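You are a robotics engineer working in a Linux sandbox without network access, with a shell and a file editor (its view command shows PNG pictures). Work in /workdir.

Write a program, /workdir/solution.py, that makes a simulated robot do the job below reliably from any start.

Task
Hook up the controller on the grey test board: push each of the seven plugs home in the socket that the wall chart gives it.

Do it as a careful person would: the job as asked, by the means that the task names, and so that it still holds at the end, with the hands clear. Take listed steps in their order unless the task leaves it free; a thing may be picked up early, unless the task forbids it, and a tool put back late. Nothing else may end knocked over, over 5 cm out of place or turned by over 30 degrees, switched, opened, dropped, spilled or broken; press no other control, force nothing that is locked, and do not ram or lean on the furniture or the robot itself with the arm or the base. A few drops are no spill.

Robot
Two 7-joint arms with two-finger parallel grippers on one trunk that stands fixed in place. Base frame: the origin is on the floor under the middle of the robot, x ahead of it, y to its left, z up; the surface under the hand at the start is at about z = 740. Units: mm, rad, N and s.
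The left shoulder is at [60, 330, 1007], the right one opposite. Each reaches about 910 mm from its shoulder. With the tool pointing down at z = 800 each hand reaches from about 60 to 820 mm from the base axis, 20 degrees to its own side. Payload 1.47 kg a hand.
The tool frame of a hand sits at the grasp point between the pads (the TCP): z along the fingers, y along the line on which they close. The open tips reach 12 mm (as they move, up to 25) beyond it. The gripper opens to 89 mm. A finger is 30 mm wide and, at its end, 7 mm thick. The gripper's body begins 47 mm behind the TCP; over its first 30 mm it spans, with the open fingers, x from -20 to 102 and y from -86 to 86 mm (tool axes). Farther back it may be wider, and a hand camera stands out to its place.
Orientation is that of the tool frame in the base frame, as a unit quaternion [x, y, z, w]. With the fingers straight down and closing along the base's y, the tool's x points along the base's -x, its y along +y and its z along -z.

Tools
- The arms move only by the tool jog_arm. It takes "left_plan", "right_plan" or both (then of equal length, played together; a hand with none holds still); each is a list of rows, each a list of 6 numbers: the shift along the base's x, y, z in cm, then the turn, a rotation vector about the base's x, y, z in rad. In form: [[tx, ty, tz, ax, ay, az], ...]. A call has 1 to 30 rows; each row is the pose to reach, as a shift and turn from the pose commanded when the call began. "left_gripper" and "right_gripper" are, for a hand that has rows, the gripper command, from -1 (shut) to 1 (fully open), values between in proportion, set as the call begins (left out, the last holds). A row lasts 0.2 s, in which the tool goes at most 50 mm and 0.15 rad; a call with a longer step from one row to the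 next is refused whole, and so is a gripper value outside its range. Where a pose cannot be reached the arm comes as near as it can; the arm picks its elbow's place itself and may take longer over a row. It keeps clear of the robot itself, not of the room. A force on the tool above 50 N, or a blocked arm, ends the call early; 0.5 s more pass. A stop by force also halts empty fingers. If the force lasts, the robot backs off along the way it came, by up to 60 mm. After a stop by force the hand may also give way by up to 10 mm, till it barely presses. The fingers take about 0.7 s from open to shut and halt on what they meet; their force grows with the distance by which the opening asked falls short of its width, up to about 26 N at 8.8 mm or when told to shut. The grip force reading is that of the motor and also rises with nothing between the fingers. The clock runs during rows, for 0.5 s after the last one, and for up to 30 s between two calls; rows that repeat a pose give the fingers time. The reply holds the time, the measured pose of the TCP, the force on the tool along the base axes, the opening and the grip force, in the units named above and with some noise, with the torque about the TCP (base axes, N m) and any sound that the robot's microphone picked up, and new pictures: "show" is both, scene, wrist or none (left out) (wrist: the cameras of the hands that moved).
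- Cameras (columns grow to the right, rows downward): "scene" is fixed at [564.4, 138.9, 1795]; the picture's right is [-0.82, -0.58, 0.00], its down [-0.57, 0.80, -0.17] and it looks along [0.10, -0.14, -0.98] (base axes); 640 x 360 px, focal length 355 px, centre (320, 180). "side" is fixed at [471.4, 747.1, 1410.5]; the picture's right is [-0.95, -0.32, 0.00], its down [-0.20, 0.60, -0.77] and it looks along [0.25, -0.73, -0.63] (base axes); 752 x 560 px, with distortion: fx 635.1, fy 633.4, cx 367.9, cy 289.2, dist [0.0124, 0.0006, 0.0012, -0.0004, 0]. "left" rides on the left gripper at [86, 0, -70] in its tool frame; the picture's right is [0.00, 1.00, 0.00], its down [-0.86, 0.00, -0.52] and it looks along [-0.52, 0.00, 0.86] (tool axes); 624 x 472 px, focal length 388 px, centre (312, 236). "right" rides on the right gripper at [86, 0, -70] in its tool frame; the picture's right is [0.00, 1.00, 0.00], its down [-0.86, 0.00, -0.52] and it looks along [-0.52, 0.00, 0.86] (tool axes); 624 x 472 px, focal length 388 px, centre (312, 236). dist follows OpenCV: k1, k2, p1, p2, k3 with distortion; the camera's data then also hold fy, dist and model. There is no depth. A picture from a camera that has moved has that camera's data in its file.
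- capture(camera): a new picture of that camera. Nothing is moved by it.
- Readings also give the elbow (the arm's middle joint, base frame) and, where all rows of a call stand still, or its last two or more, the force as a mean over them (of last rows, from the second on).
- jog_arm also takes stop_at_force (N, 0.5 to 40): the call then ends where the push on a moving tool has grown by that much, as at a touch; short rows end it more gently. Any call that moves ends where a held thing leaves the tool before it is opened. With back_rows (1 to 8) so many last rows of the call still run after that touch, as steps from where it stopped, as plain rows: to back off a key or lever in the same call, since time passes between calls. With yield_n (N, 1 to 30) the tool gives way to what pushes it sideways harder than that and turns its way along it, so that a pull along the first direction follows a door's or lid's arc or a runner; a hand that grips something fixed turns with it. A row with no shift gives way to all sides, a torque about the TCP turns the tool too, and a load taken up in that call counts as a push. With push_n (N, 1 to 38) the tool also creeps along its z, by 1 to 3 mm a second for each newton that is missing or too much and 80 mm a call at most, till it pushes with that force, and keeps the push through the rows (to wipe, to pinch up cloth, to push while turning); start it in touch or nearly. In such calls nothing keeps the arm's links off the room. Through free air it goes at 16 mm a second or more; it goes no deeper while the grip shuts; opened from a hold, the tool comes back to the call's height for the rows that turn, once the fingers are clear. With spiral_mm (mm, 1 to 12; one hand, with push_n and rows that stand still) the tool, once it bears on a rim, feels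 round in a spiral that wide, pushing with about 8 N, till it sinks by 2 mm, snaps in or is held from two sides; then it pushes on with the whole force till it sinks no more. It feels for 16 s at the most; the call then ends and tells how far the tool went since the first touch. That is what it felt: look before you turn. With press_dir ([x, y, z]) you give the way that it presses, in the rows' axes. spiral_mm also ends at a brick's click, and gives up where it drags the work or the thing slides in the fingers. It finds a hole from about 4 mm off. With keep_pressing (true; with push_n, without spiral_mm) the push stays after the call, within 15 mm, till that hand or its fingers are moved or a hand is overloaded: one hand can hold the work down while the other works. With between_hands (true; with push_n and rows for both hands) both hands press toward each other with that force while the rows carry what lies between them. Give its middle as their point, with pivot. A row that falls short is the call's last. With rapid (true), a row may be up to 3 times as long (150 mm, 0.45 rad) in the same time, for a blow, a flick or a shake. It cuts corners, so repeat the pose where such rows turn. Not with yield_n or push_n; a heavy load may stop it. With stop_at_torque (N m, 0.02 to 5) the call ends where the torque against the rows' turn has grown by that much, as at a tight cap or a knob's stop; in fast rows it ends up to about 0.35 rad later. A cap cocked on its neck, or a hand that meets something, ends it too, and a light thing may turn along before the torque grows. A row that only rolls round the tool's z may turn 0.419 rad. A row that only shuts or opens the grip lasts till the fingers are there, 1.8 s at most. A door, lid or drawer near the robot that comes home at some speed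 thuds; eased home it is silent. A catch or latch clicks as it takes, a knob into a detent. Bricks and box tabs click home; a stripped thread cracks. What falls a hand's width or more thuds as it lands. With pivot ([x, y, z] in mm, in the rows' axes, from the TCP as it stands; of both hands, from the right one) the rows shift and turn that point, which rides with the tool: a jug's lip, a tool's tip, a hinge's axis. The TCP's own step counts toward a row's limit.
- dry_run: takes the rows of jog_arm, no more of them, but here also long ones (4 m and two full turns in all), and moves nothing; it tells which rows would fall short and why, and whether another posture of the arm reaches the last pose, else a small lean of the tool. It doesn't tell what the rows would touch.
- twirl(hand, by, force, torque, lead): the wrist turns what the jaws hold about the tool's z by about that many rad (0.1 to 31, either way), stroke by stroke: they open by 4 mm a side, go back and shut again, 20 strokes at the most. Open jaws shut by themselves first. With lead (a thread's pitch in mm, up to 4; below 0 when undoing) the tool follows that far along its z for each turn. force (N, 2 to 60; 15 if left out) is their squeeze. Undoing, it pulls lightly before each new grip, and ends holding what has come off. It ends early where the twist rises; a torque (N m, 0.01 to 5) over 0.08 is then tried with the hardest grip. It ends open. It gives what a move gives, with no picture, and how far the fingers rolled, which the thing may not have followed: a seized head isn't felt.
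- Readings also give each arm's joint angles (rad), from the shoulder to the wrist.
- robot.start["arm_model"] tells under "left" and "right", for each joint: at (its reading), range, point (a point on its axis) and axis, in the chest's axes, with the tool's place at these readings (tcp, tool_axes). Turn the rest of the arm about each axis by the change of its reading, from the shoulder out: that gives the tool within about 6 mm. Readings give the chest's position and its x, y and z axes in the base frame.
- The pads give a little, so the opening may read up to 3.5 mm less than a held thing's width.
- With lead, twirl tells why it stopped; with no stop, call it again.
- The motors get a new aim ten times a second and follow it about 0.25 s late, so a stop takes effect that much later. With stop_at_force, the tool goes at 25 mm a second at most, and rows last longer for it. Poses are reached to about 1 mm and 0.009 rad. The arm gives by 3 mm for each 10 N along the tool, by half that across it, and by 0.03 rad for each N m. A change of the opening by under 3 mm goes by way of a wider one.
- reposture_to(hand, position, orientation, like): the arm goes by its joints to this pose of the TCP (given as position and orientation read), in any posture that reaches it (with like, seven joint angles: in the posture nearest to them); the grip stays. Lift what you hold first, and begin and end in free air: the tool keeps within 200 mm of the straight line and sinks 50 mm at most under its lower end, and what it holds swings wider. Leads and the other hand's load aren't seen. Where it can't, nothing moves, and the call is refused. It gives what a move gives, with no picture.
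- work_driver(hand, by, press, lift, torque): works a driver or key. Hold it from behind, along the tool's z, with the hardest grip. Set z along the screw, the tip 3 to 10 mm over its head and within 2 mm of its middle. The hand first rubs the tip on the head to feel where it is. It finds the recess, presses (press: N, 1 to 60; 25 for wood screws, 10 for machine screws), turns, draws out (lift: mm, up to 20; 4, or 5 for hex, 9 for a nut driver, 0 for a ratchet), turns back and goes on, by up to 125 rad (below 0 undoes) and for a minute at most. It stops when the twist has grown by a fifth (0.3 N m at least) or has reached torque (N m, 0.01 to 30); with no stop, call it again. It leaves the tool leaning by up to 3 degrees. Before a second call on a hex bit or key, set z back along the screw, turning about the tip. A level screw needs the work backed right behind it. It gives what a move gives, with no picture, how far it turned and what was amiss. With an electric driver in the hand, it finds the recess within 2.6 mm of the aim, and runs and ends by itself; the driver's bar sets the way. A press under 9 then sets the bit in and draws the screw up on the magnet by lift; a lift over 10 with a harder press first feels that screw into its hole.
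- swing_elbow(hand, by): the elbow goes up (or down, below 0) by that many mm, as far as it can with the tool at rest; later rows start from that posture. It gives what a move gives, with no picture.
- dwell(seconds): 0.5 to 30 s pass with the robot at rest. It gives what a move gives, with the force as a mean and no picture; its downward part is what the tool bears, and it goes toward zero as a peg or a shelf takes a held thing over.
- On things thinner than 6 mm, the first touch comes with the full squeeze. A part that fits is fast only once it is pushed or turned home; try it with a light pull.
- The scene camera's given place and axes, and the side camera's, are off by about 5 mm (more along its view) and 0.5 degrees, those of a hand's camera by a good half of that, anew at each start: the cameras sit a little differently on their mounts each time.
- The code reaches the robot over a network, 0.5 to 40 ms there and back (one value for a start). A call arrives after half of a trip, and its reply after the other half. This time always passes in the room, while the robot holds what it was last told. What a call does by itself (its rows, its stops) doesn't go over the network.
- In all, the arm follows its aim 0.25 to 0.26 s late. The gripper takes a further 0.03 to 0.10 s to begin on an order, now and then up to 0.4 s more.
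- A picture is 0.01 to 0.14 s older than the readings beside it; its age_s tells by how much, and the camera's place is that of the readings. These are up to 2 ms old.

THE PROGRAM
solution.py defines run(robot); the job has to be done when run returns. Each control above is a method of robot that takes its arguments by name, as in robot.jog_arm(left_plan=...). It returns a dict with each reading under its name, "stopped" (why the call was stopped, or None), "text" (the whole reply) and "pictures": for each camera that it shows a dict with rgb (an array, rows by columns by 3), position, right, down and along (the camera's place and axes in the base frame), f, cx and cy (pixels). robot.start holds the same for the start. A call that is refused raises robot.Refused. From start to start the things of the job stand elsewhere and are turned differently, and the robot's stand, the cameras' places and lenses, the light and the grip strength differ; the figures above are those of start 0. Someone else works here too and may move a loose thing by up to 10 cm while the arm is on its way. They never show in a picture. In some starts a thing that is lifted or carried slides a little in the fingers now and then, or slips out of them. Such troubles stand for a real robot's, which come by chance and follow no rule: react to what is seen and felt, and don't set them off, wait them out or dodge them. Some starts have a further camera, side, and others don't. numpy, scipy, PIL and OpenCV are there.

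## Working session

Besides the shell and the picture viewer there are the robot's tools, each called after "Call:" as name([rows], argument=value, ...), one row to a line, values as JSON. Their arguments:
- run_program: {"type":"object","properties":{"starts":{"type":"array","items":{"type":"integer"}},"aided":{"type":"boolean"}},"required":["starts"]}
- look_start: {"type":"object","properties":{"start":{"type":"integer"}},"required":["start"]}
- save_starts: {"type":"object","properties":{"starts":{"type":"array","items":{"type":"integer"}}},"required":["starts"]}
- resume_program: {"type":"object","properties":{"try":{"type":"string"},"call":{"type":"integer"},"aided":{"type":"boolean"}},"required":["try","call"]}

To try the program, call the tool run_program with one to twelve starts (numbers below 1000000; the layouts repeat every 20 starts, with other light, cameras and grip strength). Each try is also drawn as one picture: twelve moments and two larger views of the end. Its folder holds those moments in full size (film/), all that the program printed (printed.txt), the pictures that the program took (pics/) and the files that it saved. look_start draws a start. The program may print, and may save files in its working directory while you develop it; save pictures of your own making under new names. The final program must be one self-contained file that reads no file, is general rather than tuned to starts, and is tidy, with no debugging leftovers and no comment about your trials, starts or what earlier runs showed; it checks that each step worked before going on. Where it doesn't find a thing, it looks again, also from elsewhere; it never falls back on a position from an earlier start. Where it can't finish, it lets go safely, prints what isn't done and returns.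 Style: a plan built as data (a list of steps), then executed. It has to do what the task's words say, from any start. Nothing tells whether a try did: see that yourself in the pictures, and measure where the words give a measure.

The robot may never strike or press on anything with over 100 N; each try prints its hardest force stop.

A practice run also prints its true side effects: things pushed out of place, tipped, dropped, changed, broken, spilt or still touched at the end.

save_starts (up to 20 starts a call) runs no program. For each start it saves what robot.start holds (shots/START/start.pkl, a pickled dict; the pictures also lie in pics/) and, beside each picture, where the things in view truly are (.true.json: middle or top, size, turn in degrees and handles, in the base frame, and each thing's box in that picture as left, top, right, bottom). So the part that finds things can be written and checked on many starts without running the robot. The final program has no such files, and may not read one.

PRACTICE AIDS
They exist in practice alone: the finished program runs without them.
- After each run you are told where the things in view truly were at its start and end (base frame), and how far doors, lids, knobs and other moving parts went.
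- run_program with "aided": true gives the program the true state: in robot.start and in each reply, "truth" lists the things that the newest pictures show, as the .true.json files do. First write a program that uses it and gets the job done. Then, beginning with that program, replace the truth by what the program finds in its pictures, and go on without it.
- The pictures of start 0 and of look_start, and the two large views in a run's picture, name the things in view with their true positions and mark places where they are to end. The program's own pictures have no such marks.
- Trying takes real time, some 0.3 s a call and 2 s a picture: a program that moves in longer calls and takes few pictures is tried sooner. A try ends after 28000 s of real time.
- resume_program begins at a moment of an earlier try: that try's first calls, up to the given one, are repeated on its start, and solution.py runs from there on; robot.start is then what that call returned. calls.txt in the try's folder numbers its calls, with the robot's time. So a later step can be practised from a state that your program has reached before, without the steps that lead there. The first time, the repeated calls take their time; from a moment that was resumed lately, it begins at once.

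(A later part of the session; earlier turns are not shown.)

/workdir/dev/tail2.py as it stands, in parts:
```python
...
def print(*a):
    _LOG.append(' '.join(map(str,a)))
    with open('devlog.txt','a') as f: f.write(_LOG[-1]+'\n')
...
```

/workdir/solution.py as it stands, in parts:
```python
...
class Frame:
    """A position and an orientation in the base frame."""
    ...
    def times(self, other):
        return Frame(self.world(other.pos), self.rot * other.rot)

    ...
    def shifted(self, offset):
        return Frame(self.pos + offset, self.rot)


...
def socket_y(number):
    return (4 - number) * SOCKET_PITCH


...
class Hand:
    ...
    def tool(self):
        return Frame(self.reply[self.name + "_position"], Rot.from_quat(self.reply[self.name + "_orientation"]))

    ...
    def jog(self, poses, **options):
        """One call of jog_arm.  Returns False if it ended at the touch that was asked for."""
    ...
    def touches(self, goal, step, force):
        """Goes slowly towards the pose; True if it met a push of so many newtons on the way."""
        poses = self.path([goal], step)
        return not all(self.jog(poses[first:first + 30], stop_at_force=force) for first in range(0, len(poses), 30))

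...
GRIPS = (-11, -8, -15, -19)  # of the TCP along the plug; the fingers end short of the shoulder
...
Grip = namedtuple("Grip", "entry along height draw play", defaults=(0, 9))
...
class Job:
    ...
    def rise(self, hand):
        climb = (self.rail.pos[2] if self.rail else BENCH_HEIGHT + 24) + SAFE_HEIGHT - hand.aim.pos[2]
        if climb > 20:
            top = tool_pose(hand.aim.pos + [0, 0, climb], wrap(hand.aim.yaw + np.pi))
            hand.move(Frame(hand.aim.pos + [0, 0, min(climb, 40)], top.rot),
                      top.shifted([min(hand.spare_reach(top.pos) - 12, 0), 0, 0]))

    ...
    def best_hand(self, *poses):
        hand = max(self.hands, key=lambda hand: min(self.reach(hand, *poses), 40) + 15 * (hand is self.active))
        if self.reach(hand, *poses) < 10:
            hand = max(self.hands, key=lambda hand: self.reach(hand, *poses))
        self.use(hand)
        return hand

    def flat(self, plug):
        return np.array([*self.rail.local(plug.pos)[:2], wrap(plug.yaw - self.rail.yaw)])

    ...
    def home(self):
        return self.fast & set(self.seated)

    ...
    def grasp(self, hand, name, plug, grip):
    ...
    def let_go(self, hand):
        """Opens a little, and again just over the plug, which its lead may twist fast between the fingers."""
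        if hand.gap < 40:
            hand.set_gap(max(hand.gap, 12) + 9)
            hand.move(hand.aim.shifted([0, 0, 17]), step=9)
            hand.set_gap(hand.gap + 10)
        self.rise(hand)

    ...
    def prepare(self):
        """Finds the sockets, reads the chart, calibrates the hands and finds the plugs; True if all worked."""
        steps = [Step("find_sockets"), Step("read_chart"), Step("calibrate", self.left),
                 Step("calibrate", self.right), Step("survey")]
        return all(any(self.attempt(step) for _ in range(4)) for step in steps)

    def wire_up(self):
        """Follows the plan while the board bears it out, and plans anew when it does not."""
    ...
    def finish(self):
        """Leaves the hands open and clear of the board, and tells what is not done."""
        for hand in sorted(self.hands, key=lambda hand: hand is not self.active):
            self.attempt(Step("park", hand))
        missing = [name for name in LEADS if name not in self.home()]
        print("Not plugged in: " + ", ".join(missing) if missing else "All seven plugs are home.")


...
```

Call:
resume_program(try="029_start508", call=306)

```text
start 508: the program crashed; ended at 472 s after 0 calls; force stops 0; side effects: none; picture: runs/030_start508/film.png
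truly, at the start (base frame, mm): red lead middle [627.0, 238.0, 749.0]; red lead plug middle [611.0, 212.0, 751.0], turned -92.0 degrees; yellow lead middle [564.0, 217.0, 751.0]; yellow lead plug middle [636.0, 153.0, 751.0], turned -93.0 degrees; green lead middle [504.0, 194.0, 750.0]; green lead plug middle [592.0, 97.0, 750.0], turned -101.0 degrees; purple lead middle [516.0, -99.0, 750.0]; purple lead plug middle [617.0, 22.0, 750.0], turned -76.0 degrees; blue lead middle [556.0, -128.0, 747.0]; blue lead plug middle [630.0, -28.0, 750.0], turned -79.0 degrees; orange lead middle [573.0, -155.0, 753.0]; orange lead plug middle [581.0, -70.0, 750.0], turned -92.0 degrees; black lead middle [658.0, -141.0, 751.0]; black lead plug middle [642.0, -98.0, 750.0], turned -89.0 degrees; lithium cell middle [533.0, -377.0, 775.0], turned -90.0 degrees; yellow nut driver middle [558.0, 463.0, 809.0], turned -90.0 degrees
truly, at the end (base frame, mm): red lead middle [652.0, 190.0, 751.0]; red lead plug middle [688.0, 132.0, 763.0], turned -90.0 degrees; yellow lead middle [596.0, 171.0, 752.0]; yellow lead plug middle [686.0, 87.0, 763.0], turned -92.0 degrees; green lead middle [554.0, 211.0, 753.0]; green lead plug middle [689.0, 178.0, 764.0], turned -90.0 degrees; purple lead middle [556.0, -97.0, 754.0]; purple lead plug middle [689.0, -6.0, 765.0], turned -90.0 degrees; blue lead middle [579.0, -144.0, 751.0]; blue lead plug middle [689.0, -98.0, 765.0], turned -90.0 degrees; orange lead middle [637.0, -86.0, 759.0]; orange lead plug middle [689.0, 40.0, 764.0], turned -90.0 degrees; black lead middle [674.0, -112.0, 753.0]; black lead plug middle [689.0, -52.0, 764.0], turned -90.0 degrees; yellow nut driver middle [558.0, 463.0, 809.0], turned -90.0 degrees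; lithium cell middle [533.0, -377.0, 775.0], turned -90.0 degrees
Traceback (most recent call last):
  File "solution.py", line 1198, in run
    if not job.prepare():
           ~~~~~~~~~~~^^
  File "solution.py", line 1164, in prepare
    return all(any(self.attempt(step) for _ in range(4)) for step in steps)
  File "solution.py", line 1164, in <genexpr>
    return all(any(self.attempt(step) for _ in range(4)) for step in steps)
               ~~~^^^^^^^^^^^^^^^^^^^^^^^^^^^^^^^^^^^^^^
  File "solution.py", line 1164, in <genexpr>
    return all(any(self.attempt(step) for _ in range(4)) for step in steps)
                   ~~~~~~~~~~~~^^^^^^
  File "solution.py", line 787, in attempt
    getattr(self, step.action)(*(item for item in step[1:] if item is not None))
    ~~~~~~~~~~~~~~~~~~~~~~~~~~^^^^^^^^^^^^^^^^^^^^^^^^^^^^^^^^^^^^^^^^^^^^^^^^^^
  File "solution.py", line 847, in find_sockets
    guesses = guess_rails(View(self.robot.start["pictures"]["scene"]), 1)
                               ~~~~~~~~~~~~~~~~~~~~~~~~~~~~^^^^^^^^^
KeyError: 'scene'
```

Call:
resume_program(try="028_start411", call=297)

```text
start 411: the program crashed; ended at 476 s after 0 calls; force stops 0; side effects: none; picture: runs/031_start411/film.png
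truly, at the start (base frame, mm): red lead middle [623.0, 219.0, 749.0]; red lead plug middle [588.0, 186.0, 751.0], turned -78.0 degrees; yellow lead middle [549.0, 209.0, 751.0]; yellow lead plug middle [596.0, 133.0, 751.0], turned -93.0 degrees; green lead middle [515.0, 186.0, 750.0]; green lead plug middle [605.0, 85.0, 750.0], turned -97.0 degrees; purple lead middle [507.0, -95.0, 750.0]; purple lead plug middle [593.0, 32.0, 750.0], turned -81.0 degrees; blue lead middle [542.0, -134.0, 747.0]; blue lead plug middle [595.0, -31.0, 750.0], turned -90.0 degrees; orange lead middle [572.0, -165.0, 752.0]; orange lead plug middle [583.0, -96.0, 750.0], turned -96.0 degrees; black lead middle [664.0, -169.0, 751.0]; black lead plug middle [659.0, -150.0, 750.0], turned -83.0 degrees; lithium cell middle [533.0, -377.0, 775.0], turned -90.0 degrees; lithium cell middle [599.0, -377.0, 775.0], turned -90.0 degrees
truly, at the end (base frame, mm): red lead middle [653.0, 198.0, 754.0]; red lead plug middle [689.0, 132.0, 765.0], turned -90.0 degrees; yellow lead middle [598.0, 168.0, 753.0]; yellow lead plug middle [688.0, 86.0, 764.0], turned -90.0 degrees; green lead middle [553.0, 213.0, 755.0]; green lead plug middle [689.0, 178.0, 765.0], turned -90.0 degrees; purple lead middle [555.0, -98.0, 755.0]; purple lead plug middle [689.0, -6.0, 765.0], turned -90.0 degrees; blue lead middle [578.0, -150.0, 751.0]; blue lead plug middle [689.0, -98.0, 765.0], turned -90.0 degrees; orange lead middle [637.0, -84.0, 761.0]; orange lead plug middle [689.0, 40.0, 765.0], turned -90.0 degrees; black lead middle [675.0, -106.0, 753.0]; black lead plug middle [689.0, -51.0, 765.0], turned -90.0 degrees; yellow nut driver middle [558.0, 463.0, 809.0], turned -90.0 degrees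; lithium cell middle [533.0, -377.0, 775.0], turned -90.0 degrees
Traceback (most recent call last):
  File "solution.py", line 1198, in run
    if not job.prepare():
           ~~~~~~~~~~~^^
  File "solution.py", line 1164, in prepare
    return all(any(self.attempt(step) for _ in range(4)) for step in steps)
  File "solution.py", line 1164, in <genexpr>
    return all(any(self.attempt(step) for _ in range(4)) for step in steps)
               ~~~^^^^^^^^^^^^^^^^^^^^^^^^^^^^^^^^^^^^^^
  File "solution.py", line 1164, in <genexpr>
    return all(any(self.attempt(step) for _ in range(4)) for step in steps)
                   ~~~~~~~~~~~~^^^^^^
  File "solution.py", line 787, in attempt
    getattr(self, step.action)(*(item for item in step[1:] if item is not None))
    ~~~~~~~~~~~~~~~~~~~~~~~~~~^^^^^^^^^^^^^^^^^^^^^^^^^^^^^^^^^^^^^^^^^^^^^^^^^^
  File "solution.py", line 847, in find_sockets
    guesses = guess_rails(View(self.robot.start["pictures"]["scene"]), 1)
                               ~~~~~~~~~~~~~~~~~~~~~~~~~~~~^^^^^^^^^
KeyError: 'scene'
```

View /workdir/runs/030_start508/film.png

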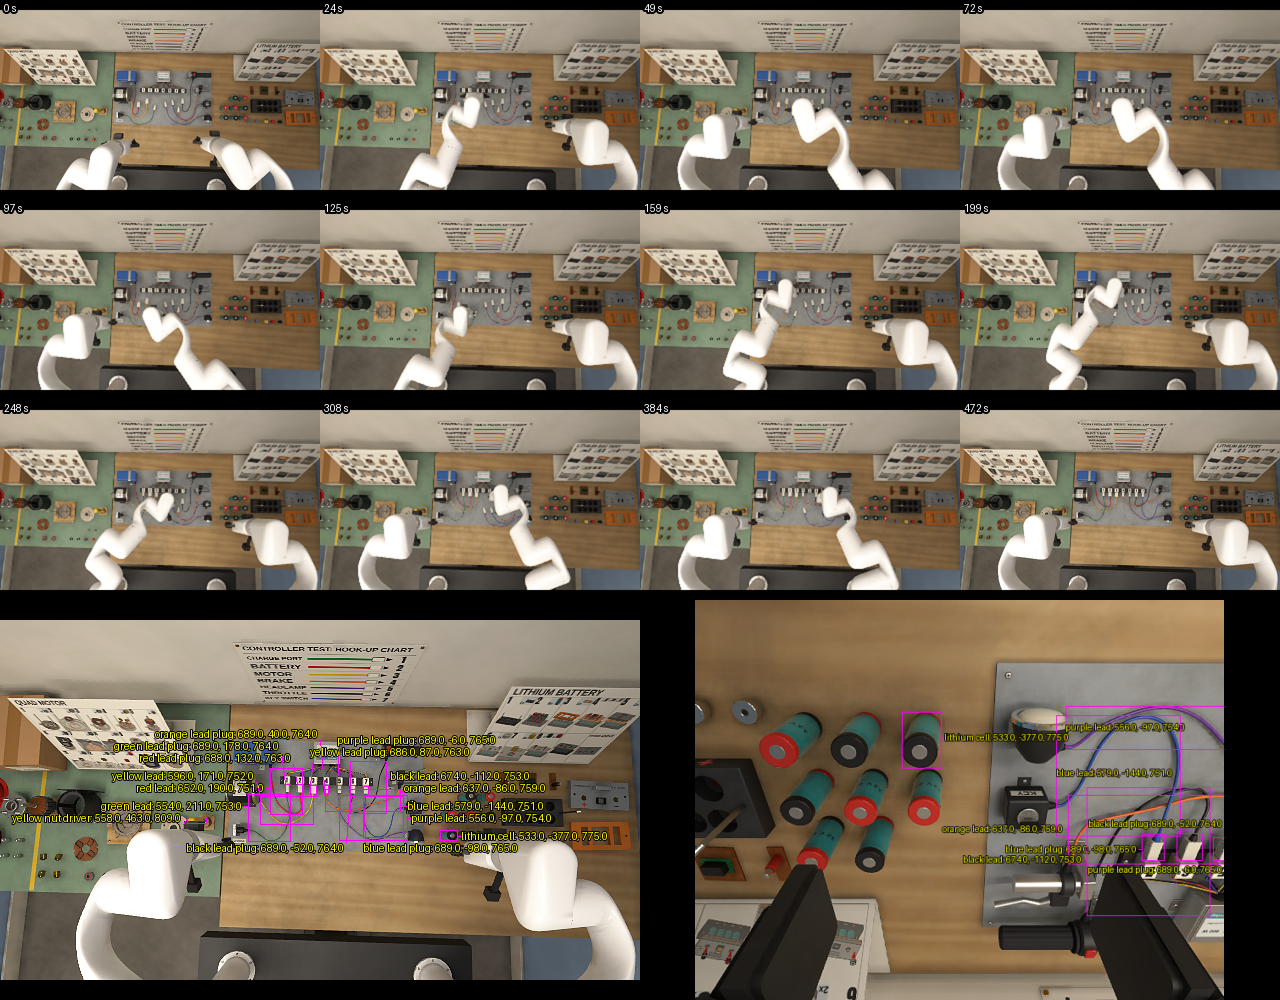

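```bash
cd /workdir && ls runs/030_start508 runs/030_start508/film; wc -l runs/030_start508/calls.txt; diff runs/029_start508/calls.txt runs/030_start508/calls.txt | head -20; sed -n 1,140p solution.py
```

```text
runs/030_start508:
calls.txt
film
film.png
printed.txt
solution.py

runs/030_start508/film:
00_0s.png
01_24s.png
02_49s.png
03_72s.png
04_97s.png
05_125s.png
06_159s.png
07_199s.png
08_248s.png
09_308s.png
10_384s.png
11_472s.png
306 runs/030_start508/calls.txt
63,231c63,231
< 63 91.7 s jog_arm
< 64 93.0 s jog_arm
< 65 94.2 s jog_arm
< 66 95.5 s jog_arm
< 67 97.0 s jog_arm
< 68 98.7 s jog_arm
< 69 99.7 s dwell
< 70 99.7 s capture
< 71 104.3 s reposture_to
< 72 106.0 s jog_arm
< 73 107.4 s reposture_to
< 74 108.3 s jog_arm
< 75 110.2 s jog_arm
< 76 111.2 s dwell
< 77 111.2 s capture
< 78 112.7 s jog_arm
< 79 114.2 s jog_arm
< 80 117.1 s jog_arm
< 81 118.5 s jog_arm
"""Hook up the controller on the test board: seven plugs into the sockets that the wall chart names.

The hand cameras are calibrated on the row of sockets, the chart is read from the wall, and a plan
(a list of steps) is built from what lies on the board.  Every step looks before it moves and checks
its result; when one fails, the board is looked at again and the rest of the plan is built anew.
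Units are mm, rad, N and s.  The rail frame has its origin in the mouth of the middle socket, x into
the sockets, y along the row towards socket 1, z up.  A plug's frame has its origin in the middle of
the plug and x towards its nose.
"""
from collections import Counter, namedtuple
from itertools import combinations, permutations, product

import cv2
import numpy as np
from scipy.ndimage import map_coordinates
from scipy.optimize import least_squares
from scipy.spatial.transform import Rotation as Rot

# ---------------------------------------------------------------- the parts

Lead = namedtuple("Lead", "hue width height thickness length anchor heading spring")
LEADS = {  # hue (degrees); plug body; cable; where and which way (degrees) it enters its device; its spring
    "green": Lead(128, 14, 12, 4.4, 270, (-165, 266), 45, 1),
    "red": Lead(4, 22, 14, 5.5, 274, (56, 200), 0, 16),
    "yellow": Lead(51, 22, 14, 5.5, 264, (-65, 227), 35, 3),
    "orange": Lead(28, 14, 12, 4.4, 298, (-13, -248), -15, 1),
    "purple": Lead(-82, 14, 12, 4.4, 324, (-158, -277), -65, 1),
    "black": Lead(None, 17, 12, 4.4, 296, (86, -204), -10, 3),
    "blue": Lead(-142, 14, 12, 4.4, 305, (-75, -268), -55, 1),
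}
PLUG_BOOT, PLUG_REAR, PLUG_SHOULDER, PLUG_TIP = -28.0, -19.0, 9.0, 19.0
FINGER_ROOM = 12.0  # that an open finger needs beside a plug
SOCKET_SIZES = [(14, 12), (22, 14), (22, 14), (14, 12), (14, 12), (17, 12), (14, 12)]
SOCKET_PITCH = 46.0
MOUTH_HEIGHT = 20.0  # over the board
BENCH_HEIGHT = 740.0  # nominal; the board's height is felt
FREE_AREA = ((-228, -12), (-262, 228))  # of the board, in the rail frame
WALL = 275.0  # behind the sockets
MOTOR_AXIS, MOTOR_RADIUS, MOTOR_FACE = (-30.0, 34.0), 50.0, 232.0

# ---------------------------------------------------------------- geometry


def turn(yaw):
    return Rot.from_rotvec([0.0, 0.0, yaw])


def wrap(angle):
    return (angle + np.pi) % (2 * np.pi) - np.pi


class Frame:
    """A position and an orientation in the base frame."""

    def __init__(self, pos, rot):
        self.pos = np.array(pos, float)
        self.rot = rot if isinstance(rot, Rot) else turn(rot)
        self.axes = self.rot.as_matrix()
        self.yaw = float(np.arctan2(self.axes[1, 0], self.axes[0, 0]))

    def world(self, points):
        return np.asarray(points, float) @ self.axes.T + self.pos

    def local(self, points):
        return (np.asarray(points, float) - self.pos) @ self.axes

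    def times(self, other):
        return Frame(self.world(other.pos), self.rot * other.rot)

    def inverse(self):
        return Frame(self.local([0, 0, 0]), self.rot.inv())

    def shifted(self, offset):
        return Frame(self.pos + offset, self.rot)


def grid(*axes):
    return np.stack(np.meshgrid(*axes, indexing="ij"), -1).reshape(-1, len(axes))


def socket_y(number):
    return (4 - number) * SOCKET_PITCH


# ---------------------------------------------------------------- pictures


class View:
    """A picture with its camera; `mount` corrects the camera's given place and axes."""

    def __init__(self, picture, mount=None):
        self.rgb = np.asarray(picture["rgb"], np.float32)
        self.relief = cv2.GaussianBlur(self.rgb.mean(axis=2), (0, 0), 0.7)
        axes = np.array([picture["right"], picture["down"], picture["along"]], float).T
        self.given = Frame(picture["position"], Rot.from_matrix(axes))
        self.focal = np.array([picture["f"], picture.get("fy", picture["f"])], float)
        self.centre = np.array([picture["cx"], picture["cy"]], float) - 0.5
        self.dist = np.array(picture.get("dist", np.zeros(5)), float)
        self.clear = np.ones(self.relief.shape, np.uint8)
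        self.camera = self.given
        if mount is not None:
            self.remount(mount)

    def remount(self, mount):
        self.camera = self.given.times(Frame(mount[:3], Rot.from_rotvec(mount[3:6])))

    def project(self, points):
        local = self.camera.local(points)
        depth = np.maximum(local[..., 2], 1.0)
        x, y = local[..., 0] / depth, local[..., 1] / depth
        if self.dist.any():
            k1, k2, p1, p2, k3 = self.dist
            r2 = np.minimum(x * x + y * y, 4.0)
            gain = 1 + r2 * (k1 + r2 * (k2 + r2 * k3))
            x, y = (x * gain + 2 * p1 * x * y + p2 * (r2 + 2 * x * x),
                    y * gain + 2 * p2 * x * y + p1 * (r2 + 2 * y * y))
        return np.stack([x, y], -1) * self.focal + self.centre

    def hide_fingers(self, tool, gap):
        tip = finger_tip(gap) + 3
        for side in (-1, 1):
            inner = gap / 2 - 3
            blade = grid([-17, 17], side * np.array([inner, inner + 15]), [tip])
            root = grid([-17, 20], side * np.array([inner, inner + 34]), [tip - 45])
            link = grid([-17, 20], side * np.array([inner, 90]), [-60])
            for part in (np.vstack([blade, root]), np.vstack([root, link])):
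                hull = cv2.convexHull(np.int32(self.project(tool.world(part))))
                cv2.fillConvexPoly(self.clear, hull, 0)

    def resample(self, image, points):
        """The image at a 2D array of points, and where it shows them."""
        u, v = np.moveaxis(self.project(points).astype(np.float32), -1, 0)
        return (cv2.remap(image, u, v, cv2.INTER_LINEAR, borderMode=cv2.BORDER_REPLICATE),
                cv2.remap(self.clear, u, v, cv2.INTER_NEAREST) > 0)


def finger_tip(gap):
    """How far the finger tips reach beyond the TCP."""
    return float(np.interp(gap, [0, 20, 38, 60, 89], [25.2, 25.2, 24.5, 21.0, 12.0]))
```

```bash
cd /workdir && paste <(sed -n 60,66p runs/029_start508/calls.txt) <(sed -n 60,66p runs/030_start508/calls.txt); cat final_v2.py > solution.py && cat >> solution.py <<'EOF'


class Listener:
    def __init__(self, robot):
        self._robot, self.heard = robot, []

    def __getattr__(self, key):
        item = getattr(self._robot, key)
        if not callable(item) or key == "Refused":
            return item

        def call(*a, **k):
            reply = item(*a, **k)
            for line in reply.get("text", "").splitlines():
                if any(w in line.lower() for w in ("snap", "click", "thud", "crack", "sound")):
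                    self.heard.append((round(reply.get("time_s", 0)), line[:80]))
            return reply
        return call


def run(robot):
    robot = Listener(robot)
    job = Job(robot)
    if not job.prepare():
        return
    job.wire_up()
    print("home by the program:", len(job.home()), "sounds:", [t for t, _ in robot.heard], {w for _, w in robot.heard})
    for name in sorted(job.sockets, key=job.sockets.get):
        robot.heard.clear()
        number = job.sockets[name]
        hand, plug = job.best_hand(job.planner.mouths[name]), job.seated[name]
        job.rise(hand)
        plug = hand.rail.times(Frame([job.flat(plug)[0], socket_y(number), 0], 0.0))
        try:
            job.grasp(hand, name, plug, Grip(GRIPS[2], GRIPS[2], 0.0))
        except StepFailed as error:
            print(name, "no grasp:", error)
            job.let_go(hand)
            continue
        hand.jog([hand.aim.shifted([0, 0, 1.2])] * 3)
        ahead, start = hand.rail.axes[:, 0], hand.aim
        p0 = hand.tool.pos
        f0 = np.array(hand.reply[hand.name + "_wrist_force"])
        for back in np.arange(0.5, 4.1, 0.5):
            hand.jog([start.shifted(-back * ahead)] * 4)
            f = (np.array(hand.reply[hand.name + "_wrist_force"]) - f0) @ ahead
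            if f > 5.5:
                break
        moved = (p0 - hand.tool.pos) @ ahead
        hand.jog([start] * 2)
        hand.touches(start.shifted(6 * ahead), 0.4, 12)
        print("%s: pull %.1f N, went back %.1f; push went in %.1f; heard %s"
              % (name, f, moved, (hand.tool.pos - p0) @ ahead, robot.heard))
        hand.jog([start] * 2)
        job.let_go(hand)
    job.finish()
EOF
python3 -c "import ast;ast.parse(open('solution.py').read())"
```

```text
60 86.2 s jog_arm	60 86.2 s jog_arm
61 87.5 s jog_arm	61 87.5 s jog_arm
62 89.8 s jog_arm	62 89.8 s jog_arm
63 91.7 s jog_arm	63 92.0 s jog_arm
64 93.0 s jog_arm	64 93.3 s jog_arm
65 94.2 s jog_arm	65 94.4 s jog_arm
66 95.5 s jog_arm	66 95.8 s jog_arm
```

Call:
run_program(starts=[508,411,528,548,506,505], aided=true)

```text
start 508: the program ran to its end; ended at 708 s after 458 calls; force stops 0; side effects: none; picture: runs/032_start508/film.png
truly, at the start (base frame, mm): red lead middle [627.0, 238.0, 749.0]; red lead plug middle [611.0, 212.0, 751.0], turned -92.0 degrees; yellow lead middle [564.0, 217.0, 751.0]; yellow lead plug middle [636.0, 153.0, 751.0], turned -93.0 degrees; green lead middle [504.0, 194.0, 750.0]; green lead plug middle [592.0, 97.0, 750.0], turned -101.0 degrees; purple lead middle [516.0, -99.0, 750.0]; purple lead plug middle [617.0, 22.0, 750.0], turned -76.0 degrees; blue lead middle [556.0, -128.0, 747.0]; blue lead plug middle [630.0, -28.0, 750.0], turned -79.0 degrees; orange lead middle [573.0, -155.0, 753.0]; orange lead plug middle [581.0, -70.0, 750.0], turned -92.0 degrees; black lead middle [658.0, -141.0, 751.0]; black lead plug middle [642.0, -98.0, 750.0], turned -89.0 degrees; lithium cell middle [533.0, -377.0, 775.0],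 turned -90.0 degrees; yellow nut driver middle [558.0, 463.0, 809.0], turned -90.0 degrees
truly, at the end (base frame, mm): red lead middle [652.0, 190.0, 753.0]; red lead plug middle [688.0, 132.0, 764.0], turned -90.0 degrees; yellow lead middle [598.0, 169.0, 755.0]; yellow lead plug middle [689.0, 86.0, 764.0], turned -90.0 degrees; green lead middle [554.0, 211.0, 755.0]; green lead plug middle [689.0, 178.0, 765.0], turned -90.0 degrees; purple lead middle [556.0, -97.0, 754.0]; purple lead plug middle [689.0, -6.0, 765.0], turned -90.0 degrees; blue lead middle [579.0, -144.0, 751.0]; blue lead plug middle [689.0, -98.0, 765.0], turned -90.0 degrees; orange lead middle [637.0, -86.0, 759.0]; orange lead plug middle [689.0, 40.0, 765.0], turned -90.0 degrees; black lead middle [674.0, -112.0, 753.0]; black lead plug middle [689.0, -51.0, 764.0], turned -90.0 degrees; yellow nut driver middle [558.0, 463.0, 809.0], turned -90.0 degrees; lithium cell middle [533.0, -377.0, 775.0], turned -90.0 degrees
plug_in: the blue plug is in its socket but not home yet
home by the program: 7 sounds: [166, 202, 234, 321, 360, 398, 454] {'heard: snap'}
green: pull 6.0 N, went back 1.8; push went in 0.0; heard []
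red: pull 6.4 N, went back 0.6; push went in -0.3; heard []
yellow: pull 8.5 N, went back 0.1; push went in 0.3; heard []
orange: pull 5.7 N, went back 0.0; push went in 0.6; heard []
purple: pull 4.4 N, went back 1.5; push went in 0.4; heard []
black: pull 5.7 N, went back 0.1; push went in 0.2; heard []
blue: pull 5.6 N, went back 0.3; push went in 0.3; heard []
All seven plugs are home.

start 411: the program ran to its end; ended at 672 s after 428 calls; force stops 0; side effects: none; picture: runs/032_start411/film.png
truly, at the start (base frame, mm): red lead middle [623.0, 219.0, 749.0]; red lead plug middle [588.0, 186.0, 751.0], turned -78.0 degrees; yellow lead middle [549.0, 209.0, 751.0]; yellow lead plug middle [596.0, 133.0, 751.0], turned -93.0 degrees; green lead middle [515.0, 186.0, 750.0]; green lead plug middle [605.0, 85.0, 750.0], turned -97.0 degrees; purple lead middle [507.0, -95.0, 750.0]; purple lead plug middle [593.0, 32.0, 750.0], turned -81.0 degrees; blue lead middle [542.0, -134.0, 747.0]; blue lead plug middle [595.0, -31.0, 750.0], turned -90.0 degrees; orange lead middle [572.0, -165.0, 752.0]; orange lead plug middle [583.0, -96.0, 750.0], turned -96.0 degrees; black lead middle [664.0, -169.0, 751.0]; black lead plug middle [659.0, -150.0, 750.0], turned -83.0 degrees; lithium cell middle [533.0, -377.0, 775.0], turned -90.0 degrees; lithium cell middle [599.0, -377.0, 775.0], turned -90.0 degrees
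truly, at the end (base frame, mm): red lead middle [653.0, 198.0, 754.0]; red lead plug middle [689.0, 132.0, 765.0], turned -89.0 degrees; yellow lead middle [598.0, 168.0, 755.0]; yellow lead plug middle [689.0, 86.0, 765.0], turned -90.0 degrees; green lead middle [553.0, 213.0, 755.0]; green lead plug middle [689.0, 178.0, 765.0], turned -90.0 degrees; purple lead middle [555.0, -98.0, 754.0]; purple lead plug middle [689.0, -6.0, 765.0], turned -90.0 degrees; blue lead middle [578.0, -150.0, 751.0]; blue lead plug middle [689.0, -98.0, 765.0], turned -90.0 degrees; orange lead middle [638.0, -84.0, 760.0]; orange lead plug middle [689.0, 40.0, 765.0], turned -90.0 degrees; black lead middle [675.0, -106.0, 753.0]; black lead plug middle [689.0, -52.0, 764.0], turned -90.0 degrees; yellow nut driver middle [558.0, 463.0, 809.0], turned -90.0 degrees; lithium cell middle [533.0, -377.0, 775.0], turned -90.0 degrees
home by the program: 7 sounds: [161, 194, 226, 313, 351, 414, 445] {'heard: snap'}
green: pull 5.9 N, went back 0.1; push went in 0.4; heard []
red: pull 7.5 N, went back 0.2; push went in -0.0; heard []
yellow: pull 7.3 N, went back 0.2; push went in -0.0; heard []
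orange: pull 3.7 N, went back 2.6; push went in 0.4; heard []
purple: pull 4.1 N, went back 2.4; push went in 0.4; heard []
black: pull 5.7 N, went back 0.1; push went in 0.3; heard []
blue: pull 8.2 N, went back 0.0; push went in 0.3; heard []
All seven plugs are home.

start 528: the program ran to its end; ended at 658 s after 422 calls; force stops 0; side effects: none; picture: runs/032_start528/film.png
truly, at the start (base frame, mm): red lead middle [627.0, 238.0, 749.0]; red lead plug middle [611.0, 211.0, 751.0], turned -92.0 degrees; yellow lead middle [564.0, 216.0, 751.0]; yellow lead plug middle [636.0, 153.0, 751.0], turned -93.0 degrees; green lead middle [504.0, 194.0, 750.0]; green lead plug middle [592.0, 97.0, 750.0], turned -101.0 degrees; purple lead middle [516.0, -99.0, 750.0]; purple lead plug middle [617.0, 22.0, 750.0], turned -76.0 degrees; blue lead middle [556.0, -128.0, 747.0]; blue lead plug middle [630.0, -28.0, 750.0], turned -79.0 degrees; orange lead middle [573.0, -155.0, 753.0]; orange lead plug middle [581.0, -70.0, 750.0], turned -92.0 degrees; black lead middle [658.0, -142.0, 751.0]; black lead plug middle [642.0, -98.0, 750.0], turned -89.0 degrees; yellow nut driver middle [558.0, 463.0, 809.0], turned -90.0 degrees; red shaft cap middle [358.0, 518.0, 746.0], turned -90.0 degrees
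truly, at the end (base frame, mm): red lead middle [653.0, 189.0, 754.0]; red lead plug middle [689.0, 132.0, 765.0], turned -89.0 degrees; yellow lead middle [598.0, 169.0, 756.0]; yellow lead plug middle [689.0, 86.0, 765.0], turned -90.0 degrees; green lead middle [554.0, 211.0, 755.0]; green lead plug middle [689.0, 178.0, 765.0], turned -90.0 degrees; purple lead middle [556.0, -97.0, 755.0]; purple lead plug middle [689.0, -6.0, 765.0], turned -90.0 degrees; blue lead middle [579.0, -144.0, 751.0]; blue lead plug middle [689.0, -98.0, 765.0], turned -90.0 degrees; orange lead middle [636.0, -86.0, 761.0]; orange lead plug middle [689.0, 40.0, 765.0], turned -90.0 degrees; black lead middle [674.0, -112.0, 754.0]; black lead plug middle [689.0, -52.0, 765.0], turned -90.0 degrees; yellow nut driver middle [558.0, 463.0, 809.0], turned -90.0 degrees; lithium cell middle [533.0, -377.0, 775.0], turned -90.0 degrees
home by the program: 7 sounds: [165, 198, 232, 320, 360, 399, 430] {'heard: snap'}
green: pull 6.3 N, went back 1.5; push went in 0.1; heard []
red: pull 8.5 N, went back 0.1; push went in 0.0; heard []
yellow: pull 5.6 N, went back -0.0; push went in 0.2; heard []
orange: pull 5.6 N, went back 0.1; push went in 0.4; heard []
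purple: pull 5.8 N, went back 0.8; push went in 0.2; heard []
black: pull 6.2 N, went back 0.8; push went in 0.0; heard []
blue: pull 6.6 N, went back 1.0; push went in 0.3; heard []
All seven plugs are home.

start 548: the program ran to its end; ended at 657 s after 419 calls; force stops 0; side effects: none; picture: runs/032_start548/film.png
truly, at the start (base frame, mm): red lead middle [627.0, 238.0, 749.0]; red lead plug middle [611.0, 212.0, 751.0], turned -92.0 degrees; yellow lead middle [564.0, 217.0, 751.0]; yellow lead plug middle [636.0, 153.0, 751.0], turned -93.0 degrees; green lead middle [504.0, 194.0, 750.0]; green lead plug middle [592.0, 97.0, 750.0], turned -101.0 degrees; purple lead middle [516.0, -99.0, 750.0]; purple lead plug middle [617.0, 22.0, 750.0], turned -76.0 degrees; blue lead middle [556.0, -128.0, 747.0]; blue lead plug middle [630.0, -28.0, 750.0], turned -79.0 degrees; orange lead middle [573.0, -155.0, 753.0]; orange lead plug middle [581.0, -70.0, 750.0], turned -92.0 degrees; black lead middle [658.0, -141.0, 751.0]; black lead plug middle [642.0, -98.0, 750.0], turned -89.0 degrees; lithium cell middle [533.0, -377.0, 775.0], turned -90.0 degrees; lithium cell middle [599.0, -377.0, 775.0], turned -90.0 degrees
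truly, at the end (base frame, mm): red lead middle [653.0, 189.0, 754.0]; red lead plug middle [689.0, 132.0, 765.0], turned -90.0 degrees; yellow lead middle [598.0, 169.0, 755.0]; yellow lead plug middle [689.0, 86.0, 765.0], turned -90.0 degrees; green lead middle [554.0, 211.0, 755.0]; green lead plug middle [689.0, 178.0, 765.0], turned -90.0 degrees; purple lead middle [556.0, -97.0, 755.0]; purple lead plug middle [689.0, -6.0, 765.0], turned -90.0 degrees; blue lead middle [579.0, -144.0, 751.0]; blue lead plug middle [689.0, -98.0, 765.0], turned -90.0 degrees; orange lead middle [637.0, -86.0, 760.0]; orange lead plug middle [689.0, 40.0, 765.0], turned -90.0 degrees; black lead middle [674.0, -112.0, 754.0]; black lead plug middle [689.0, -52.0, 765.0], turned -90.0 degrees; yellow nut driver middle [558.0, 463.0, 809.0], turned -90.0 degrees; lithium cell middle [533.0, -377.0, 775.0], turned -90.0 degrees
home by the program: 7 sounds: [170, 204, 237, 323, 361, 400, 431] {'heard: snap'}
green: pull 7.2 N, went back 0.2; push went in 0.1; heard []
red: pull 6.9 N, went back 0.2; push went in 0.0; heard []
yellow: pull 9.4 N, went back 0.1; push went in 0.1; heard []
orange: pull 6.3 N, went back 0.6; push went in 0.0; heard []
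purple: pull 4.0 N, went back 2.4; push went in 0.3; heard []
black: pull 5.5 N, went back 0.0; push went in 0.2; heard []
blue: pull 6.2 N, went back 0.3; push went in 0.1; heard []
All seven plugs are home.

start 506: the program ran to its end; ended at 625 s after 408 calls; force stops 0; side effects: none; picture: runs/032_start506/film.png
truly, at the start (base frame, mm): red lead middle [622.0, 117.0, 749.0]; red lead plug middle [579.0, 74.0, 751.0], turned -89.0 degrees; yellow lead middle [553.0, 105.0, 751.0]; yellow lead plug middle [604.0, 27.0, 751.0], turned -91.0 degrees; green lead middle [488.0, 93.0, 749.0]; green lead plug middle [553.0, -12.0, 750.0], turned -99.0 degrees; purple lead middle [526.0, -186.0, 750.0]; purple lead plug middle [618.0, -59.0, 750.0], turned -89.0 degrees; blue lead middle [552.0, -222.0, 747.0]; blue lead plug middle [613.0, -109.0, 750.0], turned -79.0 degrees; orange lead middle [587.0, -258.0, 752.0]; orange lead plug middle [632.0, -199.0, 750.0], turned -102.0 degrees; black lead middle [655.0, -264.0, 751.0]; black lead plug middle [626.0, -244.0, 750.0], turned -86.0 degrees; yellow nut driver middle [558.0, 363.0, 809.0], turned -90.0 degrees; lithium cell middle [533.0, -477.0, 775.0], turned -90.0 degrees
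truly, at the end (base frame, mm): red lead middle [653.0, 101.0, 754.0]; red lead plug middle [689.0, 32.0, 765.0], turned -89.0 degrees; yellow lead middle [598.0, 68.0, 756.0]; yellow lead plug middle [689.0, -14.0, 765.0], turned -90.0 degrees; green lead middle [554.0, 112.0, 755.0]; green lead plug middle [689.0, 78.0, 765.0], turned -90.0 degrees; purple lead middle [555.0, -199.0, 754.0]; purple lead plug middle [689.0, -106.0, 765.0], turned -90.0 degrees; blue lead middle [578.0, -248.0, 751.0]; blue lead plug middle [689.0, -198.0, 765.0], turned -90.0 degrees; orange lead middle [637.0, -185.0, 757.0]; orange lead plug middle [689.0, -60.0, 765.0], turned -90.0 degrees; black lead middle [675.0, -209.0, 757.0]; black lead plug middle [689.0, -152.0, 765.0], turned -90.0 degrees; yellow nut driver middle [558.0, 363.0, 809.0], turned -90.0 degrees; lithium cell middle [533.0, -477.0, 775.0], turned -90.0 degrees
home by the program: 7 sounds: [140, 173, 205, 317, 350, 381, 412] {'heard: snap'}
green: pull 5.8 N, went back 0.6; push went in 0.1; heard []
red: pull 7.8 N, went back 0.1; push went in 0.0; heard []
yellow: pull 6.8 N, went back 0.0; push went in 0.3; heard []
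orange: pull 6.3 N, went back 0.7; push went in 0.1; heard []
purple: pull 6.7 N, went back 0.1; push went in 0.2; heard []
black: pull 7.0 N, went back 0.1; push went in 0.3; heard []
blue: pull 7.3 N, went back 0.1; push went in 0.3; heard []
All seven plugs are home.

start 505: the program ran to its end; ended at 602 s after 388 calls; force stops 0; side effects: none; picture: runs/032_start505/film.png
truly, at the start (base frame, mm): red lead middle [621.0, 216.0, 749.0]; red lead plug middle [573.0, 172.0, 751.0], turned -91.0 degrees; yellow lead middle [540.0, 201.0, 751.0]; yellow lead plug middle [563.0, 118.0, 751.0], turned -89.0 degrees; green lead middle [501.0, 182.0, 750.0]; green lead plug middle [568.0, 70.0, 750.0], turned -95.0 degrees; purple lead middle [518.0, -97.0, 750.0]; purple lead plug middle [619.0, 21.0, 750.0], turned -79.0 degrees; blue lead middle [532.0, -128.0, 748.0]; blue lead plug middle [559.0, -12.0, 750.0], turned -82.0 degrees; orange lead middle [579.0, -150.0, 752.0]; orange lead plug middle [596.0, -61.0, 750.0], turned -98.0 degrees; black lead middle [657.0, -165.0, 751.0]; black lead plug middle [636.0, -150.0, 750.0], turned -85.0 degrees; lithium cell middle [533.0, -377.0, 775.0], turned -90.0 degrees; lithium cell middle [599.0, -377.0, 775.0], turned -90.0 degrees
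truly, at the end (base frame, mm): red lead middle [653.0, 204.0, 753.0]; red lead plug middle [689.0, 132.0, 765.0], turned -90.0 degrees; yellow lead middle [598.0, 168.0, 756.0]; yellow lead plug middle [689.0, 86.0, 765.0], turned -89.0 degrees; green lead middle [553.0, 213.0, 755.0]; green lead plug middle [689.0, 178.0, 765.0], turned -90.0 degrees; purple lead middle [556.0, -98.0, 753.0]; purple lead plug middle [689.0, -6.0, 765.0], turned -90.0 degrees; blue lead middle [578.0, -148.0, 752.0]; blue lead plug middle [689.0, -98.0, 765.0], turned -90.0 degrees; orange lead middle [637.0, -88.0, 756.0]; orange lead plug middle [689.0, 40.0, 765.0], turned -90.0 degrees; black lead middle [676.0, -104.0, 756.0]; black lead plug middle [689.0, -52.0, 765.0], turned -90.0 degrees; yellow nut driver middle [558.0, 463.0, 809.0], turned -90.0 degrees; lithium cell middle [533.0, -377.0, 775.0], turned -90.0 degrees
home by the program: 7 sounds: [114, 147, 180, 269, 309, 347, 379] {'heard: snap'}
green: pull 5.8 N, went back 0.1; push went in 0.2; heard []
red: pull 6.7 N, went back 0.0; push went in 0.1; heard []
yellow: pull 6.0 N, went back 0.1; push went in 0.0; heard []
orange: pull 6.6 N, went back 0.7; push went in 0.1; heard []
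purple: pull 5.9 N, went back 0.3; push went in 0.1; heard []
black: pull 2.6 N, went back 2.2; push went in 0.3; heard []
blue: pull 5.6 N, went back 0.1; push went in 0.1; heard []
All seven plugs are home.
```

```bash
cd /workdir && cp final_v2.py solution.py && python3 -m py_compile solution.py && cmp solution.py runs/029_start500/solution.py && echo "identical to the tried version" && grep -c -E "Listener|truth|open\(" solution.py
```

```text
identical to the tried version
0
```

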